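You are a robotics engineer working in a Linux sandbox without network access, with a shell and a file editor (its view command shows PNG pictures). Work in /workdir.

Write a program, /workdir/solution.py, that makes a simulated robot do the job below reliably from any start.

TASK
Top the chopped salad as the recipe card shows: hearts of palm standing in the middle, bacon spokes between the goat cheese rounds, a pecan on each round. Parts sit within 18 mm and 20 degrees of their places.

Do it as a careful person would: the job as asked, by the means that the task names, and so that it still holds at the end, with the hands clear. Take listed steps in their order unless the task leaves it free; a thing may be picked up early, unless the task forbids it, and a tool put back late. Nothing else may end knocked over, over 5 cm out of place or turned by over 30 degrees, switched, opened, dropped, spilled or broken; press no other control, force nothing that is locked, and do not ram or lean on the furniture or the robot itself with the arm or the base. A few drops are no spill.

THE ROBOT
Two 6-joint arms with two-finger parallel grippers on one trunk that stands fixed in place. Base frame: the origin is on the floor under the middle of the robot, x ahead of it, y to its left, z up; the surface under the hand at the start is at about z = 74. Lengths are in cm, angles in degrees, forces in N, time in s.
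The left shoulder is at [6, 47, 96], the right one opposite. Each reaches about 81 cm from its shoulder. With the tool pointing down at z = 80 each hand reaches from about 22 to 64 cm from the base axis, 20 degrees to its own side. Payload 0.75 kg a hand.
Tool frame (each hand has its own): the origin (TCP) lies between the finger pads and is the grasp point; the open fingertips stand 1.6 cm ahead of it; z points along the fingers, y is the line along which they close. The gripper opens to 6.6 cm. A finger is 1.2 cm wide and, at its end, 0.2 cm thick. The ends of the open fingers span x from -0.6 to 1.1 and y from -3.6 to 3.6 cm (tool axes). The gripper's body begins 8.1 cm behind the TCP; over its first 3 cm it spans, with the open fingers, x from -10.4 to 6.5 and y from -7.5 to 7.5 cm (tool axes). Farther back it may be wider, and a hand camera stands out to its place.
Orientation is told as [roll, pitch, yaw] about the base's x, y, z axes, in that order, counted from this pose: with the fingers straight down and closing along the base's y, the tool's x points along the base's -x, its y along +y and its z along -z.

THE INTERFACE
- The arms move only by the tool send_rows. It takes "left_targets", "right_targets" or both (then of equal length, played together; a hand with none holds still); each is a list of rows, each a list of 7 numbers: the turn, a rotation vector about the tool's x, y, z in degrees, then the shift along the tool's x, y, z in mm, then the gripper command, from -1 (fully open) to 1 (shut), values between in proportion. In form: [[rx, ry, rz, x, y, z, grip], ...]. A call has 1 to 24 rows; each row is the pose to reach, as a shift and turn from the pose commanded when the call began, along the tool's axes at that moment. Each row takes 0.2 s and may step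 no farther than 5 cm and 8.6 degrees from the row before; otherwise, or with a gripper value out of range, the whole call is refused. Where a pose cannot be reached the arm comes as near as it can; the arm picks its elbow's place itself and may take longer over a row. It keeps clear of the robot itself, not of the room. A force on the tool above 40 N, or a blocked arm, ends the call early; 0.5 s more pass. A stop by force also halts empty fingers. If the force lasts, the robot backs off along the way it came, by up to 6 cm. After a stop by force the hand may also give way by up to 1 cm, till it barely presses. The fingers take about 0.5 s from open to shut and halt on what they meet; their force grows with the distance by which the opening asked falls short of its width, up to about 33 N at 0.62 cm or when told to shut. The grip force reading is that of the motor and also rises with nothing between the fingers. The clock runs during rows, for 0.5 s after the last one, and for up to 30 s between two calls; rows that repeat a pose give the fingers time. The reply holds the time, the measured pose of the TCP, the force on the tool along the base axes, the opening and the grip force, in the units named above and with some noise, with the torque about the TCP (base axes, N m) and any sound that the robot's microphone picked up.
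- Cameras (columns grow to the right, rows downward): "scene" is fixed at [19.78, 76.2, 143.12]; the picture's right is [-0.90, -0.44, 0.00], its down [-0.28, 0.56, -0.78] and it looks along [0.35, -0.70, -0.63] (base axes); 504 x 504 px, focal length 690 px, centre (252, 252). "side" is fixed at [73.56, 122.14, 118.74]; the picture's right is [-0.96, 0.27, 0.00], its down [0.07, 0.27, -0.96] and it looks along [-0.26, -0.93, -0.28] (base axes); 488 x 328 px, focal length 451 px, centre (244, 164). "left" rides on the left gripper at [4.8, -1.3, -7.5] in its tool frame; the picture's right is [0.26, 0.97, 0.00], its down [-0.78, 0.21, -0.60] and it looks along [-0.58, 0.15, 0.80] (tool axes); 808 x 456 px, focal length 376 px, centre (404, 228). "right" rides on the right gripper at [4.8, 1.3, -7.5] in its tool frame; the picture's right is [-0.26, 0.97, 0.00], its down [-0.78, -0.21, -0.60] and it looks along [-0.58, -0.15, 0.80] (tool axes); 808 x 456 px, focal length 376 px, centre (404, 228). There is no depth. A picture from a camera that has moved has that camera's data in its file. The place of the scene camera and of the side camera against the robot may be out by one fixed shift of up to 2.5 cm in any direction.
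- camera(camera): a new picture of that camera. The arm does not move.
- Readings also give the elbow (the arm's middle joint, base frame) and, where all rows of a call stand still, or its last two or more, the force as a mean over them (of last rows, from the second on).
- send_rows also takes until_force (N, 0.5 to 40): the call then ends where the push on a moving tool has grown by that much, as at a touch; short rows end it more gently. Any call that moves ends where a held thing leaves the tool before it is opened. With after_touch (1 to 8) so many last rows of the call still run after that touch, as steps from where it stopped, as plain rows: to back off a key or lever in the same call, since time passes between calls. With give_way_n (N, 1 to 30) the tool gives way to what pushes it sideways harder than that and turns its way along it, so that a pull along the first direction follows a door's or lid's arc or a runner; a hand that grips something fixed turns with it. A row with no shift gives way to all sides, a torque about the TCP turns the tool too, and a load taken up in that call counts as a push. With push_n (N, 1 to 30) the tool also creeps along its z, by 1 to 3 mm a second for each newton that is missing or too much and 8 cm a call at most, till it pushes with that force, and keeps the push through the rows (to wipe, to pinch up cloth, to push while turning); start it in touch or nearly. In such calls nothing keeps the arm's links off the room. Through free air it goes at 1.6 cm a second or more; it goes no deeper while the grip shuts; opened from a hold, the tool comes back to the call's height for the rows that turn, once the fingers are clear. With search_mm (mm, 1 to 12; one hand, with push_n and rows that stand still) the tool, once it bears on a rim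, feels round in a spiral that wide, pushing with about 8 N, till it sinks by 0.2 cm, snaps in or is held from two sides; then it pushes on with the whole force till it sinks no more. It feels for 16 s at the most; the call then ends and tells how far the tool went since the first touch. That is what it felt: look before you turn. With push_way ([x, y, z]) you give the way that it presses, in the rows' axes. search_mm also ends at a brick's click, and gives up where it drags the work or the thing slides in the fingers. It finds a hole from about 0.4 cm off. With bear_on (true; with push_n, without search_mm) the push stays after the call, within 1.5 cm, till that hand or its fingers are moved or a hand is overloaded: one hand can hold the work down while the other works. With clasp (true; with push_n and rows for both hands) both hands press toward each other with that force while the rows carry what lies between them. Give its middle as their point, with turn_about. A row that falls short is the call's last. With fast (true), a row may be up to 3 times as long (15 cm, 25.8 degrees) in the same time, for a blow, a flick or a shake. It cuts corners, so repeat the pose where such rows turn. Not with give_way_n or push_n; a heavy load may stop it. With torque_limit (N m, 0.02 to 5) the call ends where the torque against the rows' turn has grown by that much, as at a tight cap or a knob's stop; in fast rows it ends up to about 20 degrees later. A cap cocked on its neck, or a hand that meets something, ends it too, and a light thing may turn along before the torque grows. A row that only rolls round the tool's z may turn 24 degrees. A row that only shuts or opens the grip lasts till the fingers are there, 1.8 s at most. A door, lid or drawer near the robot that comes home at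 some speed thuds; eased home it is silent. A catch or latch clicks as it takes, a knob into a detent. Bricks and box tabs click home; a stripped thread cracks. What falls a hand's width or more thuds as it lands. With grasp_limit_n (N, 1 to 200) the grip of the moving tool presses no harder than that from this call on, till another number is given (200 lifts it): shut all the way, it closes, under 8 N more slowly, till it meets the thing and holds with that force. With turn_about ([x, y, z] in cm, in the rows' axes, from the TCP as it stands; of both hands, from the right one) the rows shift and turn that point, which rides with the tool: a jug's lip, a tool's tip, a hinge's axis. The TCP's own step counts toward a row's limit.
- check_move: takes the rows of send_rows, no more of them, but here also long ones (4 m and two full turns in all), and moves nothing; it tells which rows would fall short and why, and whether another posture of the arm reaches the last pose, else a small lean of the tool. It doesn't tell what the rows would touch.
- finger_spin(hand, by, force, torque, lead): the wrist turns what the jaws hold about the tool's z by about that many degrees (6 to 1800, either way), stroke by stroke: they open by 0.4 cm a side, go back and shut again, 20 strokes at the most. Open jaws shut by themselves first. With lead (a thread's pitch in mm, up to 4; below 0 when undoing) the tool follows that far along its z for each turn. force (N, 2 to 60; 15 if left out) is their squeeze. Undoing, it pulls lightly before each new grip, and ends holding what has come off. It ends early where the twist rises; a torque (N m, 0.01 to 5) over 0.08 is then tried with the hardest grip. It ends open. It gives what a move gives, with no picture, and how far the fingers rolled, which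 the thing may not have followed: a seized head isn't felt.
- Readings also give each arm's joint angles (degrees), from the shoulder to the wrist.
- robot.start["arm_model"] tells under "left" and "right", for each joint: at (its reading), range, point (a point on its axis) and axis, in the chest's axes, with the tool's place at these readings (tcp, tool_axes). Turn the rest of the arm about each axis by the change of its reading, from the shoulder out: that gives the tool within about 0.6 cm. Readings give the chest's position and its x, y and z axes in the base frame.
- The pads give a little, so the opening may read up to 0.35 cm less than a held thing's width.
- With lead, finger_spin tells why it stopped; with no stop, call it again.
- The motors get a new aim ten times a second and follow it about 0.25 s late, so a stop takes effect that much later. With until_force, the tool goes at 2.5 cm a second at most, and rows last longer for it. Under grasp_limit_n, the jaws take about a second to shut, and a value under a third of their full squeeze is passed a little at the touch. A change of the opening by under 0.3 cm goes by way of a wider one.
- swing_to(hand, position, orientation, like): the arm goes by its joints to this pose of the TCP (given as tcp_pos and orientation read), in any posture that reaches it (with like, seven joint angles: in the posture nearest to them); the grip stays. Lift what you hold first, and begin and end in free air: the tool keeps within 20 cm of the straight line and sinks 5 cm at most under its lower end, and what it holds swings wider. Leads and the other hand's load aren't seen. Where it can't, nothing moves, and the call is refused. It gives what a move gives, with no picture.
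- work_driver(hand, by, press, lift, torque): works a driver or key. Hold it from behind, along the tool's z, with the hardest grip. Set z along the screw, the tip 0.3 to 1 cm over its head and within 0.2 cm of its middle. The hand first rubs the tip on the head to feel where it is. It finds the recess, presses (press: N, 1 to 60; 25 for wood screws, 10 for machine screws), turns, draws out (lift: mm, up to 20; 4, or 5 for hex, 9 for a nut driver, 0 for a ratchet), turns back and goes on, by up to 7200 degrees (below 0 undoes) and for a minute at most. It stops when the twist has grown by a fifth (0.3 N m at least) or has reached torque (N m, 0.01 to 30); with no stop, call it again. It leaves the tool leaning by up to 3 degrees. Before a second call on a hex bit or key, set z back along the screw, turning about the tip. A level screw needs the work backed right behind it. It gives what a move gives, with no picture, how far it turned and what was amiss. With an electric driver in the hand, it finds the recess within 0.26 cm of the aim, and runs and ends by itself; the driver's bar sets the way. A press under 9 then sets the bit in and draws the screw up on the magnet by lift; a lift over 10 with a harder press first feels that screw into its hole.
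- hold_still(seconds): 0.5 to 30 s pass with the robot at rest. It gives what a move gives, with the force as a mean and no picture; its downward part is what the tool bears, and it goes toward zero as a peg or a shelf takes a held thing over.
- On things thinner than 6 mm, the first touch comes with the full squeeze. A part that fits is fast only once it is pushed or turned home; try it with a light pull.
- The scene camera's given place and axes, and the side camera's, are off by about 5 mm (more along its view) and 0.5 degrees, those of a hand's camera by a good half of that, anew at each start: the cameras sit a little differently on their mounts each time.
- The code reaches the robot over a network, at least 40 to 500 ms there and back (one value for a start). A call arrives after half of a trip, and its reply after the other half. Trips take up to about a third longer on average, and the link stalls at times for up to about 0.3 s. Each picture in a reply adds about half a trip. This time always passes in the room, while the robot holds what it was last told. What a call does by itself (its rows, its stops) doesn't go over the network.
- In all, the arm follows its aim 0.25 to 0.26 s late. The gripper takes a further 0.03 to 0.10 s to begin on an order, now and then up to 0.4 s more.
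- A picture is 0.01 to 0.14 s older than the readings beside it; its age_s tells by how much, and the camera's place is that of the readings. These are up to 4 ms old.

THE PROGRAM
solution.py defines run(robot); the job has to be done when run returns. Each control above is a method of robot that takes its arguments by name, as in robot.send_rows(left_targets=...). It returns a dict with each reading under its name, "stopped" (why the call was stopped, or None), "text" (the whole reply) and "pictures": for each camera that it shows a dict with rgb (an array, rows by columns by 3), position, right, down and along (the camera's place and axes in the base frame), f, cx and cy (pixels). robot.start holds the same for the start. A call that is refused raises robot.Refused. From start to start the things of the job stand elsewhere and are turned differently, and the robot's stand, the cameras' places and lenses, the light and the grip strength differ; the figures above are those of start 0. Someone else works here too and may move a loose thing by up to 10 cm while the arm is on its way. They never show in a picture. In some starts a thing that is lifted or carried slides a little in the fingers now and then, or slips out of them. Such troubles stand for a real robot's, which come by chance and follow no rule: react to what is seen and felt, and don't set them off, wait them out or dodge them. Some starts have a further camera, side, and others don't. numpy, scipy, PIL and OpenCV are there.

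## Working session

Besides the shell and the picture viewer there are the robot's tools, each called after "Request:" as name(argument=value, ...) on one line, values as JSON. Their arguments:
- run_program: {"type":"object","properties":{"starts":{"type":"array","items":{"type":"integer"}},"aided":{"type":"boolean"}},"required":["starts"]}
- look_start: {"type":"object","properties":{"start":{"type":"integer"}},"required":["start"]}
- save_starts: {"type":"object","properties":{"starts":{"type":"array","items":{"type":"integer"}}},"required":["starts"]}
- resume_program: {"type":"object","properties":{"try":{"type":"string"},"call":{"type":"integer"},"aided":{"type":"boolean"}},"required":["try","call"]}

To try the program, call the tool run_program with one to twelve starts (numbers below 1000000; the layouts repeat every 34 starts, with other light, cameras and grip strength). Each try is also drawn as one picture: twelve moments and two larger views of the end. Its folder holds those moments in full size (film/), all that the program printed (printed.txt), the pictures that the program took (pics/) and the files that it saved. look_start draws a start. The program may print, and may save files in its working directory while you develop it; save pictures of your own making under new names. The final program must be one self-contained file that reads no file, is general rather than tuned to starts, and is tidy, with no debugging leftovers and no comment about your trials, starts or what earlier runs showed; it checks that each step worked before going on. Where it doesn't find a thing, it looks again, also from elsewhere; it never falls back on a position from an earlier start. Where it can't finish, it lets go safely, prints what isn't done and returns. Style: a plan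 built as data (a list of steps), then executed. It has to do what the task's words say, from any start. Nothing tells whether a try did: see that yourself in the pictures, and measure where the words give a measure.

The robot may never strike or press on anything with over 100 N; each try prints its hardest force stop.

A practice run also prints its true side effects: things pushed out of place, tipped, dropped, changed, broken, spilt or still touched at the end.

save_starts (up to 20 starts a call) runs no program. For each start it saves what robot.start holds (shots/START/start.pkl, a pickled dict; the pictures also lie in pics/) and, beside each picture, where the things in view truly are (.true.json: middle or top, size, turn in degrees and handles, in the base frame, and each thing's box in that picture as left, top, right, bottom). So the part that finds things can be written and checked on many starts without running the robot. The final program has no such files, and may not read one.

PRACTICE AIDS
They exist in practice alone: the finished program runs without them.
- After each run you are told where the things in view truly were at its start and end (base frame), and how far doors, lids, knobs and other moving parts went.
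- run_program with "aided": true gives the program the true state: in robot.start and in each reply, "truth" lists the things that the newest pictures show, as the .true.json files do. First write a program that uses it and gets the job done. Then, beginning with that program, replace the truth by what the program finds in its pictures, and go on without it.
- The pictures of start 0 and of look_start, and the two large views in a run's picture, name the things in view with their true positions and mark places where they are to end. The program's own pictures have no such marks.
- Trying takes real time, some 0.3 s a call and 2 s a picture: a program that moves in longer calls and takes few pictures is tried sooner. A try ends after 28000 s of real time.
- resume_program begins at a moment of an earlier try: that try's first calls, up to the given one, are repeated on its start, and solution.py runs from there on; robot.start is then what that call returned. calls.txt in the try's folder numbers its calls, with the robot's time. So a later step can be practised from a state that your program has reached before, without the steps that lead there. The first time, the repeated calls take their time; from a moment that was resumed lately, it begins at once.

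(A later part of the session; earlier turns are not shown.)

View /workdir/dev/m1.png

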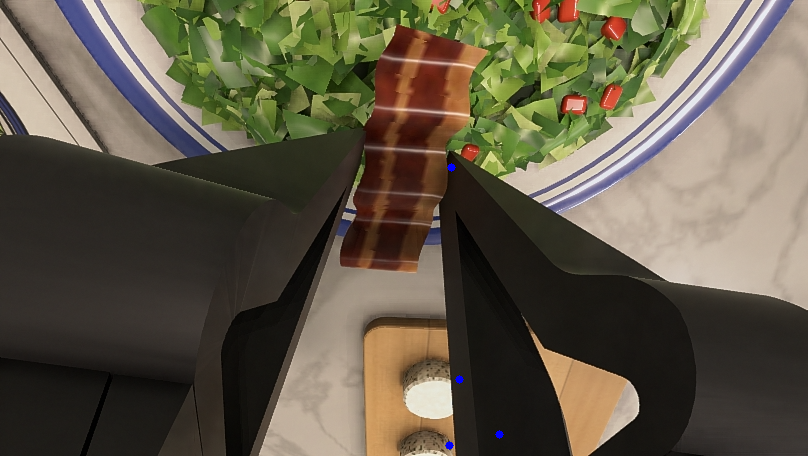

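```bash
cd /workdir; wc -l src/* dev/*.py; cat build.sh; cat src/10_arm.py
```

```text
   238 src/10_arm.py
   210 src/20_view.py
   366 src/30_find.py
   162 src/40_plan.py
   290 src/50_job.py
     4 dev/a1.py
    15 dev/a2.py
    11 dev/a3.py
    18 dev/a4.py
     9 dev/a5.py
    20 dev/a6.py
    14 dev/a7.py
     8 dev/a8.py
    61 dev/ba.py
    30 dev/ba2.py
    28 dev/base.py
    16 dev/big.py
     6 dev/card.py
    10 dev/card2.py
    36 dev/card3.py
    29 dev/collect.py
    18 dev/crops.py
    10 dev/ex.py
    25 dev/fing.py
    41 dev/kin0.py
    52 dev/load.py
     8 dev/m2.py
    11 dev/mont.py
    24 dev/mount.py
    44 dev/p1.py
    21 dev/pnp.py
  1315 dev/solution_010.py
    23 dev/surv.py
     7 dev/sv.py
    25 dev/t1.py
    19 dev/t2.py
    27 dev/t3.py
    21 dev/t4.py
    14 dev/tab.py
    12 dev/top.py
    18 dev/tr.py
    62 dev/trace.py
    87 dev/v1.py
    40 dev/v2.py
  3505 total
#!/bin/bash
cd /workdir
python3 - "$@" <<'P'
import glob,sys
s='\n\n'.join(open(f).read().strip('\n')+'\n' for f in sorted(glob.glob('src/*.py')))
if 'dev' in sys.argv: s+=open('dev/trace.py').read()
open('solution.py','w').write(s); compile(s,'solution.py','exec'); print(len(s.splitlines()),'lines')
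P
"""Top the chopped salad as the recipe card shows.

Both hand cameras survey the table.  The same pictures calibrate the arms against the
marble's veins and locate the plate and the parts.  The recipe is a list of steps; each is
carried out by planned picks and places, and is checked in new pictures.
Lengths are in cm, angles in degrees, all in the base frame unless told otherwise.
"""
from copy import copy
from dataclasses import dataclass
from itertools import combinations, islice, product

import cv2
import numpy as np
from numpy.linalg import norm
from scipy.optimize import least_squares, linear_sum_assignment
from scipy.spatial.transform import Rotation

# ---------------------------------------------------------------- geometry

TABLE = 74.0
UP = np.array([0.0, 0.0, 1.0])
DOWN = np.diag([-1.0, 1.0, -1.0])      # tool axes with the fingers straight down
TIP = np.array([0.38, 0.0, 1.6])       # the point between the fingertips, tool frame
TIP_CORNER = np.array([0.87, 3.35, 1.6])
FULL_OPENING = 6.6
TOUCH, SQUEEZE = 7.0, 12.0             # forces in N


def unit(v):
    return v / np.maximum(norm(v, axis=-1, keepdims=True), 1e-9)


def wrap(angle, period=360.0):
    return (angle + period / 2) % period - period / 2


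def heading(angle):
    a = np.radians(angle)
    return np.stack([np.cos(a), np.sin(a), 0 * a], axis=-1)


def bearing(v):
    return np.degrees(np.arctan2(v[..., 1], v[..., 0]))


def angle_between(a, b):
    return np.degrees(np.arccos(np.clip((unit(a) * unit(b)).sum(-1), -1, 1)))


def turn(rotvec):
    v = np.asarray(rotvec, float)
    return Rotation.from_rotvec(v.reshape(-1, 3), degrees=True).as_matrix().reshape(*v.shape, 3)


def rotvec_of(axes):
    return Rotation.from_matrix(axes).as_rotvec(degrees=True)


def apply(axes, v):
    return (axes @ np.asarray(v, float)[..., None])[..., 0]


def swing(a, b):
    """The shortest turn that takes direction a to direction b."""
    return turn(unit(np.cross(a, b)) * angle_between(a, b)[..., None])


def tool_axes(yaw, pitch=0.0, roll=0.0):
    """Tool axes whose closing line lies across yaw and is inclined by roll."""
    angles = np.stack(np.broadcast_arrays(yaw, roll, pitch), axis=-1)
    axes = Rotation.from_euler("ZXY", angles.reshape(-1, 3), degrees=True).as_matrix()
    return axes.reshape(*angles.shape, 3) @ DOWN


def leaning_axes(lean, yaw):
    """Tool axes turned by yaw, then leant so that the fingers point along lean."""
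    return turn([lean[1], -lean[0], 0]) @ turn(UP * yaw) @ DOWN


# ---------------------------------------------------------------- arms

class Trouble(Exception):
    """Something that keeps a step from being finished."""


class Arm:
    """One arm.  Poses are true poses of the point between the fingertips and the tool's axes."""

    def __init__(self, robot, side):
        self.robot, self.side, self.reply = robot, side, robot.start
        self.sign = 1 if side == "left" else -1
        model, chest = robot.start["arm_model"][side], np.array(robot.start["chest position"])
        points, tcp = np.array(model["point"]) + chest, np.array(model["tcp"]) + chest
        self.shoulder = points[1]
        self.upper, self.fore = norm(points[3] - points[1]), norm(points[5] - points[3])
        self.hand = norm(tcp - points[5])
        self.reach = self.upper + self.fore - 0.6
        axes, picture = Rotation.from_matrix(np.transpose(model["tool_axes"])).as_matrix(), robot.start["pictures"][side]
        self.mount_place = axes.T @ (picture["position"] - tcp)
        self.mount_axes = axes.T @ camera_axes(picture)
        self.errors = np.zeros(12)         # six joint offsets, the camera's turn and its shift
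        self.marble = np.array([5.2, 0.11, 0.07], np.float32)
        self.aim = (tcp, DOWN)             # the commanded TCP pose, as the motors count it
        self.opening = FULL_OPENING

    def linkage(self, tcp, axes):
        """Axis and pivot of each of the six joints at a TCP pose."""
        wrist = tcp - self.hand * axes[..., 2]
        span = norm(wrist - self.shoulder, axis=-1, keepdims=True)
        out = (wrist - self.shoulder) / span
        across = unit(np.cross(UP, out))
        along = (self.upper ** 2 - self.fore ** 2 + span ** 2) / (2 * span)
        elbow = self.shoulder + along * out + np.sqrt(np.maximum(self.upper ** 2 - along ** 2, 0)) * np.cross(out, across)
        forearm = unit(wrist - elbow)
        hinge = unit(np.cross(forearm, axes[..., 2]))
        return [(UP, self.shoulder), (across, self.shoulder), (across, elbow),
                (forearm, wrist), (hinge, wrist), (axes[..., 2], wrist)]

    def with_offsets(self, tcp, axes, offsets):
        for (axis, pivot), offset in zip(self.linkage(tcp, axes)[::-1], offsets[::-1]):
            change = turn(axis * offset)
            tcp, axes = pivot + apply(change, tcp - pivot), change @ axes
        return tcp, axes

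    def true_camera(self, tcp, axes, errors):
        tcp, axes = self.with_offsets(tcp, axes, errors[:6])
        return tcp + apply(axes, self.mount_place + errors[9:]), axes @ turn(errors[6:9]) @ self.mount_axes

    def slack(self, tip, axes):
        """How much farther the wrist could stretch; negative where the pose is out of bounds."""
        tcp = tip - apply(axes, TIP)
        _, (across, _), _, (forearm, wrist), (hinge, _), _ = self.linkage(tcp, axes)
        bend = angle_between(forearm, axes[..., 2])
        fit = (angle_between(hinge, axes[..., 1]) < 163) & (angle_between(hinge, across) < 75)
        fit &= (bend > 15) & (bend < 118) & (norm((wrist - self.shoulder)[..., :2], axis=-1) > 17)
        return np.where(fit, self.reach - norm(wrist - self.shoulder, axis=-1), -99.0)

    def reading(self):
        angles = Rotation.from_euler("xyz", self.reply[self.side + "_orientation"], degrees=True)
        return np.array(self.reply[self.side + "_tcp_pos"], float), angles.as_matrix() @ DOWN

    def true_pose(self, tcp, axes):
        tcp, axes = self.with_offsets(tcp, axes, self.errors[:6])
        return tcp + axes @ TIP, axes

    @property
    def pose(self):
        return self.true_pose(*self.reading())

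    @property
    def aimed(self):
        return self.true_pose(*self.aim)

    @property
    def width(self):
        return self.reply[self.side + "_width"]

    def coordinates(self, tip, axes):
        """Place, lean and yaw, the yaw counted so that paths avoid the wrist's end stops."""
        lean = swing(-UP, axes[:, 2])
        tilt = rotvec_of(lean)
        outward = bearing(tip - (self.hand + TIP[2]) * axes[:, 2] - self.shoulder)
        return np.r_[tip, -tilt[1], tilt[0], outward + wrap(bearing(-(lean.T @ axes)[:, 0]) - outward)]

    def motor_pose(self, coordinates):
        """The TCP pose to command, leant outward as far as the arm's length calls for."""
        tip, lean, yaw = coordinates[:3], coordinates[3:5].copy(), coordinates[5]
        for _ in range(40):
            axes = leaning_axes(lean, yaw)
            wrist = tip - axes @ TIP - self.hand * axes[:, 2] - self.shoulder
            excess = norm(wrist) - self.reach - 0.3
            if excess < 0.01:
                break
            lean += unit(wrist[:2]) * min(2.5 * excess, 4.0)
        return self.with_offsets(tip - axes @ TIP, axes, -self.errors[:6])

    def path(self, poses, step):
        """Motor poses through the given poses, close enough together to serve as rows."""
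        rows, here = [self.aim], self.coordinates(*self.aimed)
        for pose in poses:
            there = self.coordinates(*pose)
            change = there - here
            count = int(max(norm(change[:3]) / step, (norm(change[3:5]) + abs(change[5])) / 7.5)) + 1
            for count in range(count, count + 30):
                leg = [self.motor_pose(here + change * (i + 1) / count) for i in range(count)]
                if all(norm(b[0] - a[0]) < 4.8 and norm(rotvec_of(a[1].T @ b[1])) < 8.3
                       for a, b in zip([rows[-1]] + leg, leg)):
                    break
            rows, here = rows + leg, there
        return rows[1:]

    def send(self, poses, openings, **options):
        """Play motor poses as rows.  Returns False if the robot did not play them to the end."""
        for first in range(0, len(poses), 20):
            chunk, (tcp, axes) = poses[first:first + 20], self.aim
            rows = [[*rotvec_of(axes.T @ a), *(axes.T @ (p - tcp) * 10), 1 - 2 * opening / FULL_OPENING]
                    for (p, a), opening in zip(chunk, openings[first:])]
            self.reply = self.robot.send_rows(**{self.side + "_targets": np.array(rows).tolist()}, **options)
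            self.opening = openings[first + len(chunk) - 1]
            if self.reply["stopped"] or norm(self.reading()[0] - chunk[-1][0]) > 3:
                self.aim = self.reading()
                return False
            self.aim = chunk[-1]
        return True

    def move(self, *poses, opening=None, step=3.5, hold=1, **options):
        rows = self.path(poses, step)
        rows += [rows[-1]] * hold
        opening = self.opening if opening is None else float(np.clip(opening, 0, FULL_OPENING))
        return self.send(rows, [opening] * len(rows), **options)

    def ease_to(self, tip, axes, back, opening=None):
        """Come to a pose from tip + back, making up for how the soft joints trail their aim.

        The last part of the way is felt.  Returns by how much the fingertips fall short.
        """
        self.move((self.aimed[0] + tip + back - self.pose[0], axes), opening=opening, step=2.0)
        stops = 0
        for stage in [unit(back) * 0.7] + [0.0] * 5:
            error = tip + stage - self.pose[0]
            if norm(tip - self.pose[0]) < 0.15 or stops > 1:
                break
            stops = 0 if self.move((self.aimed[0] + error, axes), step=0.5, until_force=TOUCH) else stops + 1
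        return tip - self.pose[0]

    def rise(self, height):
        """Go straight up.  On any other line the soft joints would first slide the hand sideways."""
        tip, axes = self.aimed
        self.move((tip + height * UP, axes), step=1.2, hold=0)

    def grip(self, opening, **options):
        self.opening = opening
        return self.send([self.aim] * 4, [opening] * 4, **options)

    def look(self):
        return View(self, self.robot.camera(camera=self.side)["pictures"][self.side])
```

```bash
cd /workdir; cat src/20_view.py; cat src/40_plan.py
```

```text
# ---------------------------------------------------------------- pictures and calibration

# Outline of a finger in the tool frame: x, distance outward from its pad, z.
FINGER = np.array([[-0.15, 0, 1.6], [0.9, 0, 1.6], [-0.15, 0.2, 1.6], [0.9, 0.2, 1.6],
                   [-0.9, 0, -3.4], [2.2, 0, -3.4], [-0.9, 2.0, -3.4], [2.2, 2.0, -3.4],
                   [-1.3, 0, -5.5], [3.1, 0, -5.5], [-1.3, 2.7, -5.5], [3.1, 2.7, -5.5]])
OPPONENTS = np.array([[1 / 3, 0, 1], [1 / 3, 1, -1], [1 / 3, -1, 0]], np.float32)


def camera_axes(picture):
    axes = np.transpose([picture["right"], picture["down"], picture["along"]])
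    return Rotation.from_matrix(axes).as_matrix()


def dilate(mask, size):
    disc = cv2.getStructuringElement(cv2.MORPH_ELLIPSE, (size, size))
    return cv2.dilate(mask.astype(np.uint8), disc) > 0


def blur(image, sigma):
    return cv2.GaussianBlur(image.astype(np.float32), (0, 0), sigma)


def sample(image, pixels):
    """The image's values at any array of pixel positions; zero outside it."""
    count = pixels.size // 2
    block = np.zeros((count // 512 + 1, 512, 2), np.float32)
    block.reshape(-1, 2)[:count] = np.clip(pixels, -9999, 9999).reshape(-1, 2)
    values = cv2.remap(image, block, None, cv2.INTER_LINEAR).reshape(-1, *image.shape[2:])[:count]
    return values.reshape(*pixels.shape[:-1], *image.shape[2:]).astype(np.float32)


def flat_grid(middle, half, spacing, height):
    """Level points around middle, indexed by x and then by y."""
    xs, ys = (m + np.arange(-round(h / spacing), round(h / spacing) + 1) * spacing
              for m, h in zip(middle, np.broadcast_to(half, 2)))
    return np.stack(np.broadcast_arrays(xs[:, None], ys[None], height), axis=-1)


class View:
    """A hand camera's picture, with the camera's calibrated pose."""

    def __init__(self, arm, picture):
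        self.arm, self.rgb, self.width = arm, picture["rgb"], arm.width
        self.focal, self.centre = picture["f"], np.array([picture["cx"], picture["cy"]]) - 0.5
        axes = camera_axes(picture) @ arm.mount_axes.T
        self.reading = (picture["position"] - axes @ arm.mount_place, axes)
        self.locate()
        fingers = np.zeros(self.rgb.shape[:2], np.uint8)
        for side in (-1, 1):
            outline = self.tip + ((FINGER + [0, self.width / 2, 0]) * [1, side, 1] - TIP) @ self.tool.T
            cv2.fillConvexPoly(fingers, cv2.convexHull(self.project(outline).astype(np.int32)), 1)
        clear = ~dilate(fingers | (dilate(fingers, 41) & self.dark_parts()), 9)
        self.masked = np.dstack([cv2.GaussianBlur(self.rgb, (0, 0), 0.7), clear.astype(np.uint8) * 255])

    def locate(self):
        self.place, self.axes = self.arm.true_camera(*self.reading, self.arm.errors)
        self.tip, self.tool = self.arm.true_pose(*self.reading)

    def depth(self, points):
        return (points - self.place) @ self.axes[:, 2]

    def project(self, points):
        local = (points - self.place) @ self.axes
        return local[..., :2] / np.maximum(local[..., 2:], 0.05) * self.focal + self.centre

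    def rays(self, pixels):
        """Directions of pixels in the camera's own axes."""
        flat = (pixels - self.centre) / self.focal
        return np.concatenate([flat, np.ones_like(flat[..., :1])], axis=-1)

    def on_level(self, pixels, height):
        rays = self.rays(pixels) @ self.axes.T
        return self.place + rays * (height - self.place[2]) / np.minimum(rays[..., 2:], -1e-3)

    def colours(self, points):
        """Brightness, yellowness and redness against the marble's, and whether each point is in view."""
        values = sample(self.masked, self.project(points))
        return np.log(values[..., :3] + 10) @ OPPONENTS - self.arm.marble, values[..., 3] > 250

    def dark_parts(self):
        """The large dark regions that reach the picture's lower edge: the fingers."""
        value = blur(self.rgb.max(axis=2), 0.8)
        dark = ~dilate(value > np.percentile(value, 25) + 38, 3)
        count, labels = cv2.connectedComponents(dilate(dark, 3).astype(np.uint8))
        return np.isin(labels, [n for n in np.unique(labels[-1]) if n])

    def fingertip_corner(self, side):
        """Ray to the outer corner of an open finger's tip, or None if it doesn't stand out."""
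        expected = self.project(self.tip + self.tool @ (TIP_CORNER * [1, side, 1] - TIP))
        pixels = np.argwhere(self.dark_parts())[:, ::-1]
        pixels = pixels[norm(pixels - expected, axis=1) < 55]
        if len(pixels) < 100:
            return None
        corner = pixels[np.argmax(pixels @ [-0.7 * side, -1])]
        return self.rays(corner.astype(float)) if norm(corner - expected) < 40 else None

    def vein_features(self):
        """SIFT features of the bare marble, seen from above: table points, rays and descriptors."""
        scale, size = 11.0, 640
        middle = self.place[:2] + self.axes[:2, 2] * 14
        offsets = (np.arange(size) - size / 2) / scale
        grid = np.stack(np.broadcast_arrays(middle[0] + offsets[None], middle[1] + offsets[:, None], TABLE), axis=-1)
        colour = sample(blur(self.rgb, 0.8), self.project(grid))
        grey = colour.mean(axis=2)
        inside = (grid[..., 0] > 20) & (grid[..., 0] < 72) & (abs(grid[..., 1]) < 56) & (norm(grid - self.place, axis=2) < 48)
        inside &= grey > 65
        if inside.sum() < 5000:
            return None
        tint = colour / (grey[..., None] + 1)
        foreign = inside & (norm(tint - np.median(tint[inside], axis=0), axis=2) > 0.16)
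        bare = (~dilate(~inside, 7) & ~dilate(~dilate(~foreign, 3), 25)).astype(np.float32)
        level = blur(grey * bare, 13) / (blur(bare, 13) + 1e-4)
        veins = np.clip(128 + 700 * bare * (grey / (level + 1) - 1), 0, 255).astype(np.uint8)
        keys, descriptors = cv2.SIFT_create(1200, contrastThreshold=0.012).detectAndCompute(
            veins, (~dilate(bare == 0, 9)).astype(np.uint8))
        if len(keys) < 12:
            return None
        flat = middle + (np.array([key.pt for key in keys]) - size / 2) / scale
        return flat, self.rays(self.project(np.c_[flat, np.full(len(flat), TABLE)])), descriptors


def match_veins(first, second, radius):
    """Index pairs of features that show the same spot of the table."""
    near = (norm(first[0][:, None] - second[0][None], axis=2) < radius).astype(np.uint8)
    pairs = np.array([(m[0].queryIdx, m[0].trainIdx) for m in cv2.BFMatcher().knnMatch(first[2], second[2], 2, near)
                      if len(m) == 2 and m[0].distance < min(0.72 * m[1].distance, 270)])
    if len(pairs) < 10:
        return []
    _, agree = cv2.findHomography(first[0][pairs[:, 0]], second[0][pairs[:, 1]], cv2.RANSAC, 0.15)
    if agree is None or agree.sum() < 10:
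        return []
    return np.random.default_rng(0).permutation(pairs[agree.ravel() > 0])[:30]


def calibrate(arms, views):
    """Fit the arms' joint offsets and camera mounts so that all views agree on the table.

    Returns the typical disagreement that is left.
    """
    features = [view.vein_features() for view in views]
    links = [(i, j, features[i][1][a], features[j][1][b]) for i, j in combinations(range(len(views)), 2)
             if features[i] and features[j] for a, b in match_veins(features[i], features[j], 9.0)]
    if len(links) < 150:
        return np.inf
    first, second, first_rays, second_rays = map(np.array, zip(*links))
    own = [np.array([view.arm is arm for view in views]) for arm in arms]
    tcps, tools = (np.array(part) for part in zip(*[view.reading for view in views]))
    corners = []
    for n, side in product(range(len(arms)), (-1, 1)):
        seen = [view.fingertip_corner(side) for view in views if view.arm is arms[n] and view.width > FULL_OPENING - 0.1]
        seen = [ray for ray in seen if ray is not None]
        if seen:
            corners.append((n, TIP_CORNER * [1, side, 1], np.median(seen, axis=0)))
    spread = np.tile([0.6, 0.3, 0.4, 3, 3, 3] + [0.4] * 3 + [0.3, 0.3, 0.4], len(arms))

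    def gaps(errors):
        places, axes = np.zeros_like(tcps), np.zeros_like(tools)
        for arm, mine, error in zip(arms, own, errors):
            places[mine], axes[mine] = arm.true_camera(tcps[mine], tools[mine], error)
        spots = []
        for index, rays in ((first, first_rays), (second, second_rays)):
            rays = apply(axes[index], rays)
            spots.append(places[index, :2] + rays[:, :2] * (TABLE - places[index, 2:]) / rays[:, 2:])
        return spots[0] - spots[1]

    def residuals(flat, tolerance):
        errors = flat.reshape(-1, 12)
        gap = gaps(errors)
        size = np.maximum(norm(gap, axis=1, keepdims=True) / tolerance, 1e-6)
        parts = [(gap * np.sqrt(np.log1p(size ** 2)) / size / 0.3).ravel(), flat / spread]
        for n, corner, ray in corners:
            local = (corner - arms[n].mount_place - errors[n, 9:]) @ turn(errors[n, 6:9]) @ arms[n].mount_axes
            parts.append((local[:2] / local[2] - ray[:2]) / 0.004)
        return np.concatenate(parts)

    flat = np.concatenate([arm.errors for arm in arms])
    for tolerance in (2.0, 0.5, 0.15):
        flat = least_squares(residuals, flat, args=(tolerance,), x_scale=spread, max_nfev=25).x
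    for arm, error in zip(arms, flat.reshape(-1, 12)):
        arm.errors = error
    for view in views:
        view.locate()
    return float(np.median(norm(gaps(flat.reshape(-1, 12)), axis=1)))


def balance(arm, views):
    """Take the marble's colour in this arm's camera as neutral."""
    table = flat_grid((46, 0), (24, 54), 1.0, TABLE)
    values = np.concatenate([sample(view.masked, view.project(table)).reshape(-1, 4) for view in views if view.arm is arm])
    values = values[(values[:, 3] > 250) & (values[:, :3].max(axis=1) > 80), :3]
    colours = np.log(values + 10) @ OPPONENTS
    plain = (values.max(axis=1) < 250) & (norm(colours[:, 1:] - [0.11, 0.07], axis=1) < 0.16)
    if plain.sum() > 100:
        arm.marble = np.median(colours[plain], axis=0)


# Survey poses of the left hand, mirrored for the right: fingertips, lean, yaw.
SURVEY = [((34, 22, 91), (0, 0), -130), ((50, 30, 97), (-9, 4), -60), ((58, 30, 97), (19, -6), -30),
          ((58, 18, 97), (17, -10), 0), ((46, 42, 92), (-10, 1), 30), ((30, 26, 88), (0, 0), 60),
          ((38, 22, 97), (16, -12), 110), ((54, 10, 97), (16, -12), 110), ((58, 38, 97), (20, -3), 140),
          ((38, 34, 97), (19, -8), 120)]
REST = ((27, 40, 98), (0, 0), 0)


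def mirrored(arm, pose):
    tip, lean, yaw = pose
    return np.multiply(tip, [1.0, arm.sign, 1]), leaning_axes(np.multiply(lean, [1, arm.sign]), yaw * arm.sign)


# ---------------------------------------------------------------- planning picks and places

PLINTH, CARD_FOOT, CARD_SLOPE = 19.0, 70.0, 0.4     # the free space ends at these x
HAND_OVER = np.array([33.0, 0.0, 0.0])              # both hands reach here with ease
HOP = 2.5                                           # the cost of setting a part down on its way
FLIP = turn([0, 180, 0])

# Points on a finger (y counts outward from its pad) and on the gripper's body, from the fingertips.
FINGER_POINTS = np.array([[x, y, -back] for back in (0, 0.6, 1.3, 2.2, 3.4, 5, 7)
                          for x in (-0.55 - 0.16 * back, 0.5 + 0.3 * back) for y in (0, 0.2 + 0.36 * back)])
BODY_POINTS = np.array([[-2.3 + 8.5 * x, 7.5 * y, -9.2] for x, y in product(np.linspace(-1, 1, 8), repeat=2) if 1 in (abs(x), abs(y))])


@dataclass
class Holds:
    """Ways to hold a part: the fingertips' place and the tool's axes in its frame, and its width there."""
    tips: np.ndarray
    axes: np.ndarray
    widths: np.ndarray

    def __getitem__(self, index):
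        return Holds(self.tips[[index]], self.axes[[index]], self.widths[[index]])


@dataclass
class Poses:
    """For each hold, the best pose of the hand, its opening and what it costs."""
    costs: np.ndarray
    tips: np.ndarray
    axes: np.ndarray
    openings: np.ndarray


def holds_of(kind):
    yaws = {BACON: (0, 180), PECAN: (0, 90)}.get(kind, (0,))
    pitches = np.arange(-90, 90, 7.5) if kind is PALM else np.arange(-45, 46, 7.5)
    yaw, pitch = np.array(list(product(yaws, pitches))).T
    axes, slant = tool_axes(yaw, pitch), np.radians(pitch)
    beyond = 0.7 if kind is PALM else (kind.half[2] - 0.15 - 0.5 * abs(np.sin(slant))) / np.cos(slant)
    return Holds(axes[:, :, 2] * np.reshape(beyond, (-1, 1)), axes, np.where(yaw == 90, kind.size[0], kind.size[1]))


def symmetries(kind):
    if kind.round:
        spins = turn(UP * np.arange(0, 360, 15.0)[:, None])
        return np.concatenate([spins, spins @ FLIP]) if kind is PALM else spins
    return turn(UP * np.array([[0], [180]] if kind is PECAN else [[0]]))


def liberties(kind, picking):
    """Turns (roll, pitch, yaw) by which the hand may miss a hold, the gaps beside the part, and their costs."""
    if picking:
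        turns = np.array(list(product((0, -8, 8, -16, 16), (0,), (0,) if kind.round else (0, -11, 11, -22, 22))))
        costs = ((turns / [9, 1, 13]) ** 2).sum(axis=1)
    else:
        tilts = (0, -7, 7, -14, 14, -21, 21)
        turns = np.array([t for t in product(tilts, tilts, (0,) if kind.round else (0, -5, 5)) if norm(t) < 26])
        costs = ((turns / ([10, 10, 1] if kind is PALM else [15, 15, 7])) ** 2).sum(axis=1)
    return np.tile(turns, (2, 1)), np.repeat([0.9, 0.45], len(turns)), np.r_[costs, costs + 1.2]


def hand_poses(arm, part, holds, relief, picking):
    """The best hand pose for each hold, to pick a part up or to let go of it where it is to lie."""
    kind, count = part.kind, len(holds.widths)
    turns, gaps, costs = liberties(kind, picking)
    level = turn(UP * (bearing(holds.axes[:, :, 1]) - 90)[:, None])
    misses = turn(turns @ level.transpose(0, 2, 1))
    alike = part.axes @ symmetries(kind)
    frames = (alike[None, :, None] @ misses[:, None]).reshape(count, -1, 3, 3)
    axes = frames @ holds.axes[:, None]
    tips = part.centre + apply(frames, holds.tips[:, None])
    gaps, costs = np.tile(gaps, len(alike)), np.tile(costs, len(alike))

    lean, slack = angle_between(axes[..., 2], -UP), np.full(axes.shape[:2], -1.0)
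    slack[lean < 56] = arm.slack(tips[lean < 56], axes[lean < 56])
    likeness = (axes * arm.aimed[1]).sum(axis=(2, 3))
    costs = np.where(slack > 0, costs + 0.5 * (lean / 40) ** 2 + 0.7 * ramp(slack, 2.5, 0) - 0.02 * (likeness - 3), np.inf)
    rows, short = np.arange(count)[:, None], np.argsort(costs, axis=1)[:, :150]
    costs, tips, axes, frames, gaps = costs[rows, short], tips[rows, short], axes[rows, short], frames[rows, short], gaps[short]

    openings = np.minimum(holds.widths[:, None] + 2 * gaps, FULL_OPENING)
    finger = FINGER_POINTS + openings[..., None, None] * [0, 0.5, 0]
    closed = FINGER_POINTS[:4] + (openings - 2 * gaps)[..., None, None] * [0, 0.5, 0]
    body = np.broadcast_to(BODY_POINTS, (*costs.shape, *BODY_POINTS.shape))
    points = np.concatenate([finger, finger * [1, -1, 1], closed, closed * [1, -1, 1], body], axis=2)
    points = tips[..., None, :] + points @ axes.swapaxes(2, 3)
    rise, safe_rise = (np.maximum((ground.at(points) + 0.12 - points[..., 2]).max(axis=2), 0) for ground in relief)
    if picking:
        limit = 0.55 * kind.half[2] + 0.2
    else:
        limit, hull = 1.3, part.centre + kind.hull[::2] @ frames.swapaxes(2, 3)
        rise = np.maximum(rise, (relief[0].at(hull) + 0.1 - hull[..., 2]).max(axis=2))
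    toward_card = (points[..., 0] - CARD_SLOPE * (points[..., 2] - TABLE)).max(axis=2) - CARD_FOOT
    fits = (rise < limit) & (points[..., 0].min(axis=2) > PLINTH) & (toward_card < max(part.centre[0] + 3.5 - CARD_FOOT, 2.5))
    costs = np.where(fits, costs + 2.5 * (rise / limit) ** 2 + np.clip(safe_rise - rise, 0, 1.5) + 0.2 * np.maximum(toward_card, 0), np.inf)
    best = rows[:, 0], np.argmin(costs, axis=1)
    return Poses(costs[best], tips[best] + UP * rise[best][:, None], axes[best], openings[best])


def clearances(scene, *without):
    """The relief with the least margin that the hand needs, and with a comfortable one."""
    relief = scene.relief(*without)
    return relief.widened(0.2), relief.widened(0.8)


def resting_spots(scene, part):
    """Free level places for setting a part down: near the hand-over point and near to each arm."""
    relief, grid = scene.relief(part), flat_grid((42, 0), (17, 38), 1.0, 0.0).reshape(-1, 3)
    around = relief.at(grid[:, None] + np.concatenate([heading(np.arange(0, 360, 20.0)) * r for r in (0, 1.5, 3, 4.6)]))
    free, spots = np.ptp(around, axis=1) < 0.05, []
    free &= around[:, 0] < BOARD_TOP + 0.05
    for wish in HAND_OVER + [[0, 0, 0], [0, 9, 0], [0, -9, 0], [7, 26, 0], [7, -26, 0]]:
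        if free.any():
            nearest = np.argmin(np.where(free, norm(grid - wish, axis=1), np.inf))
            spots.append(grid[nearest] + UP * around[nearest, 0])
            free &= norm(grid - grid[nearest], axis=1) > 5
    return spots


def stances(kind, lying_too):
    """The ways in which a part can be set down."""
    if not kind.round:
        return [turn(UP * yaw) for yaw in range(0, 360 if kind is BACON else 180, 30)]
    return [np.eye(3)] + [turn(UP * yaw) @ turn([90, 0, 0]) for yaw in range(0, 180, 45) if lying_too and kind is PALM]


@dataclass
class Carry:
    """One pick and place."""
    cost: float
    arm: Arm
    part: Part
    hold: Holds
    goal: Part


def plan_carry(arms, scene, parts, goal):
    """The first carry of the cheapest way to bring one of the parts to the goal, or None."""
    kind, holds = goal.kind, holds_of(goal.kind)
    reliefs = {part: clearances(scene, part) for part in parts}

    def costs(part, relief, picking):
        return np.array([hand_poses(arm, part, holds, relief, picking).costs for arm in arms])

    def carry(part, target, table, extra):
        arm, hold = np.unravel_index(np.argmin(table), table.shape)
        return Carry(table.min() + extra + 0.01 * norm(part.centre - target.centre), arms[arm], part, holds[hold], target)

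    picks = {part: costs(part, reliefs[part], True) for part in parts}
    places = {part: costs(goal, reliefs[part], False) for part in parts}
    options = [carry(part, goal, picks[part] + places[part], 0) for part in parts]
    if min(option.cost for option in options) > HOP + 0.5:
        part = min(parts, key=lambda part: picks[part].min() + min(places[part].min(), 9))
        for spot, axes in product(resting_spots(scene, part), stances(kind, part.tilt > 45)):
            rest = Part(kind, spot + UP * kind.depth(axes), axes)
            onward = (costs(rest, reliefs[part], True) + places[part]).min()
            if rest.tilt > 45:
                onward = min(onward, 3 * HOP + 0.1 * norm((spot - HAND_OVER)[:2]))
            if np.isfinite(onward) and (norm(rest.centre - part.centre) > 1 or norm(rest.axes - part.axes) > 0.3):
                options.append(carry(part, rest, picks[part] + costs(rest, reliefs[part], False), onward + HOP))
    best = min(options, key=lambda option: option.cost)
    return best if np.isfinite(best.cost) else None
```

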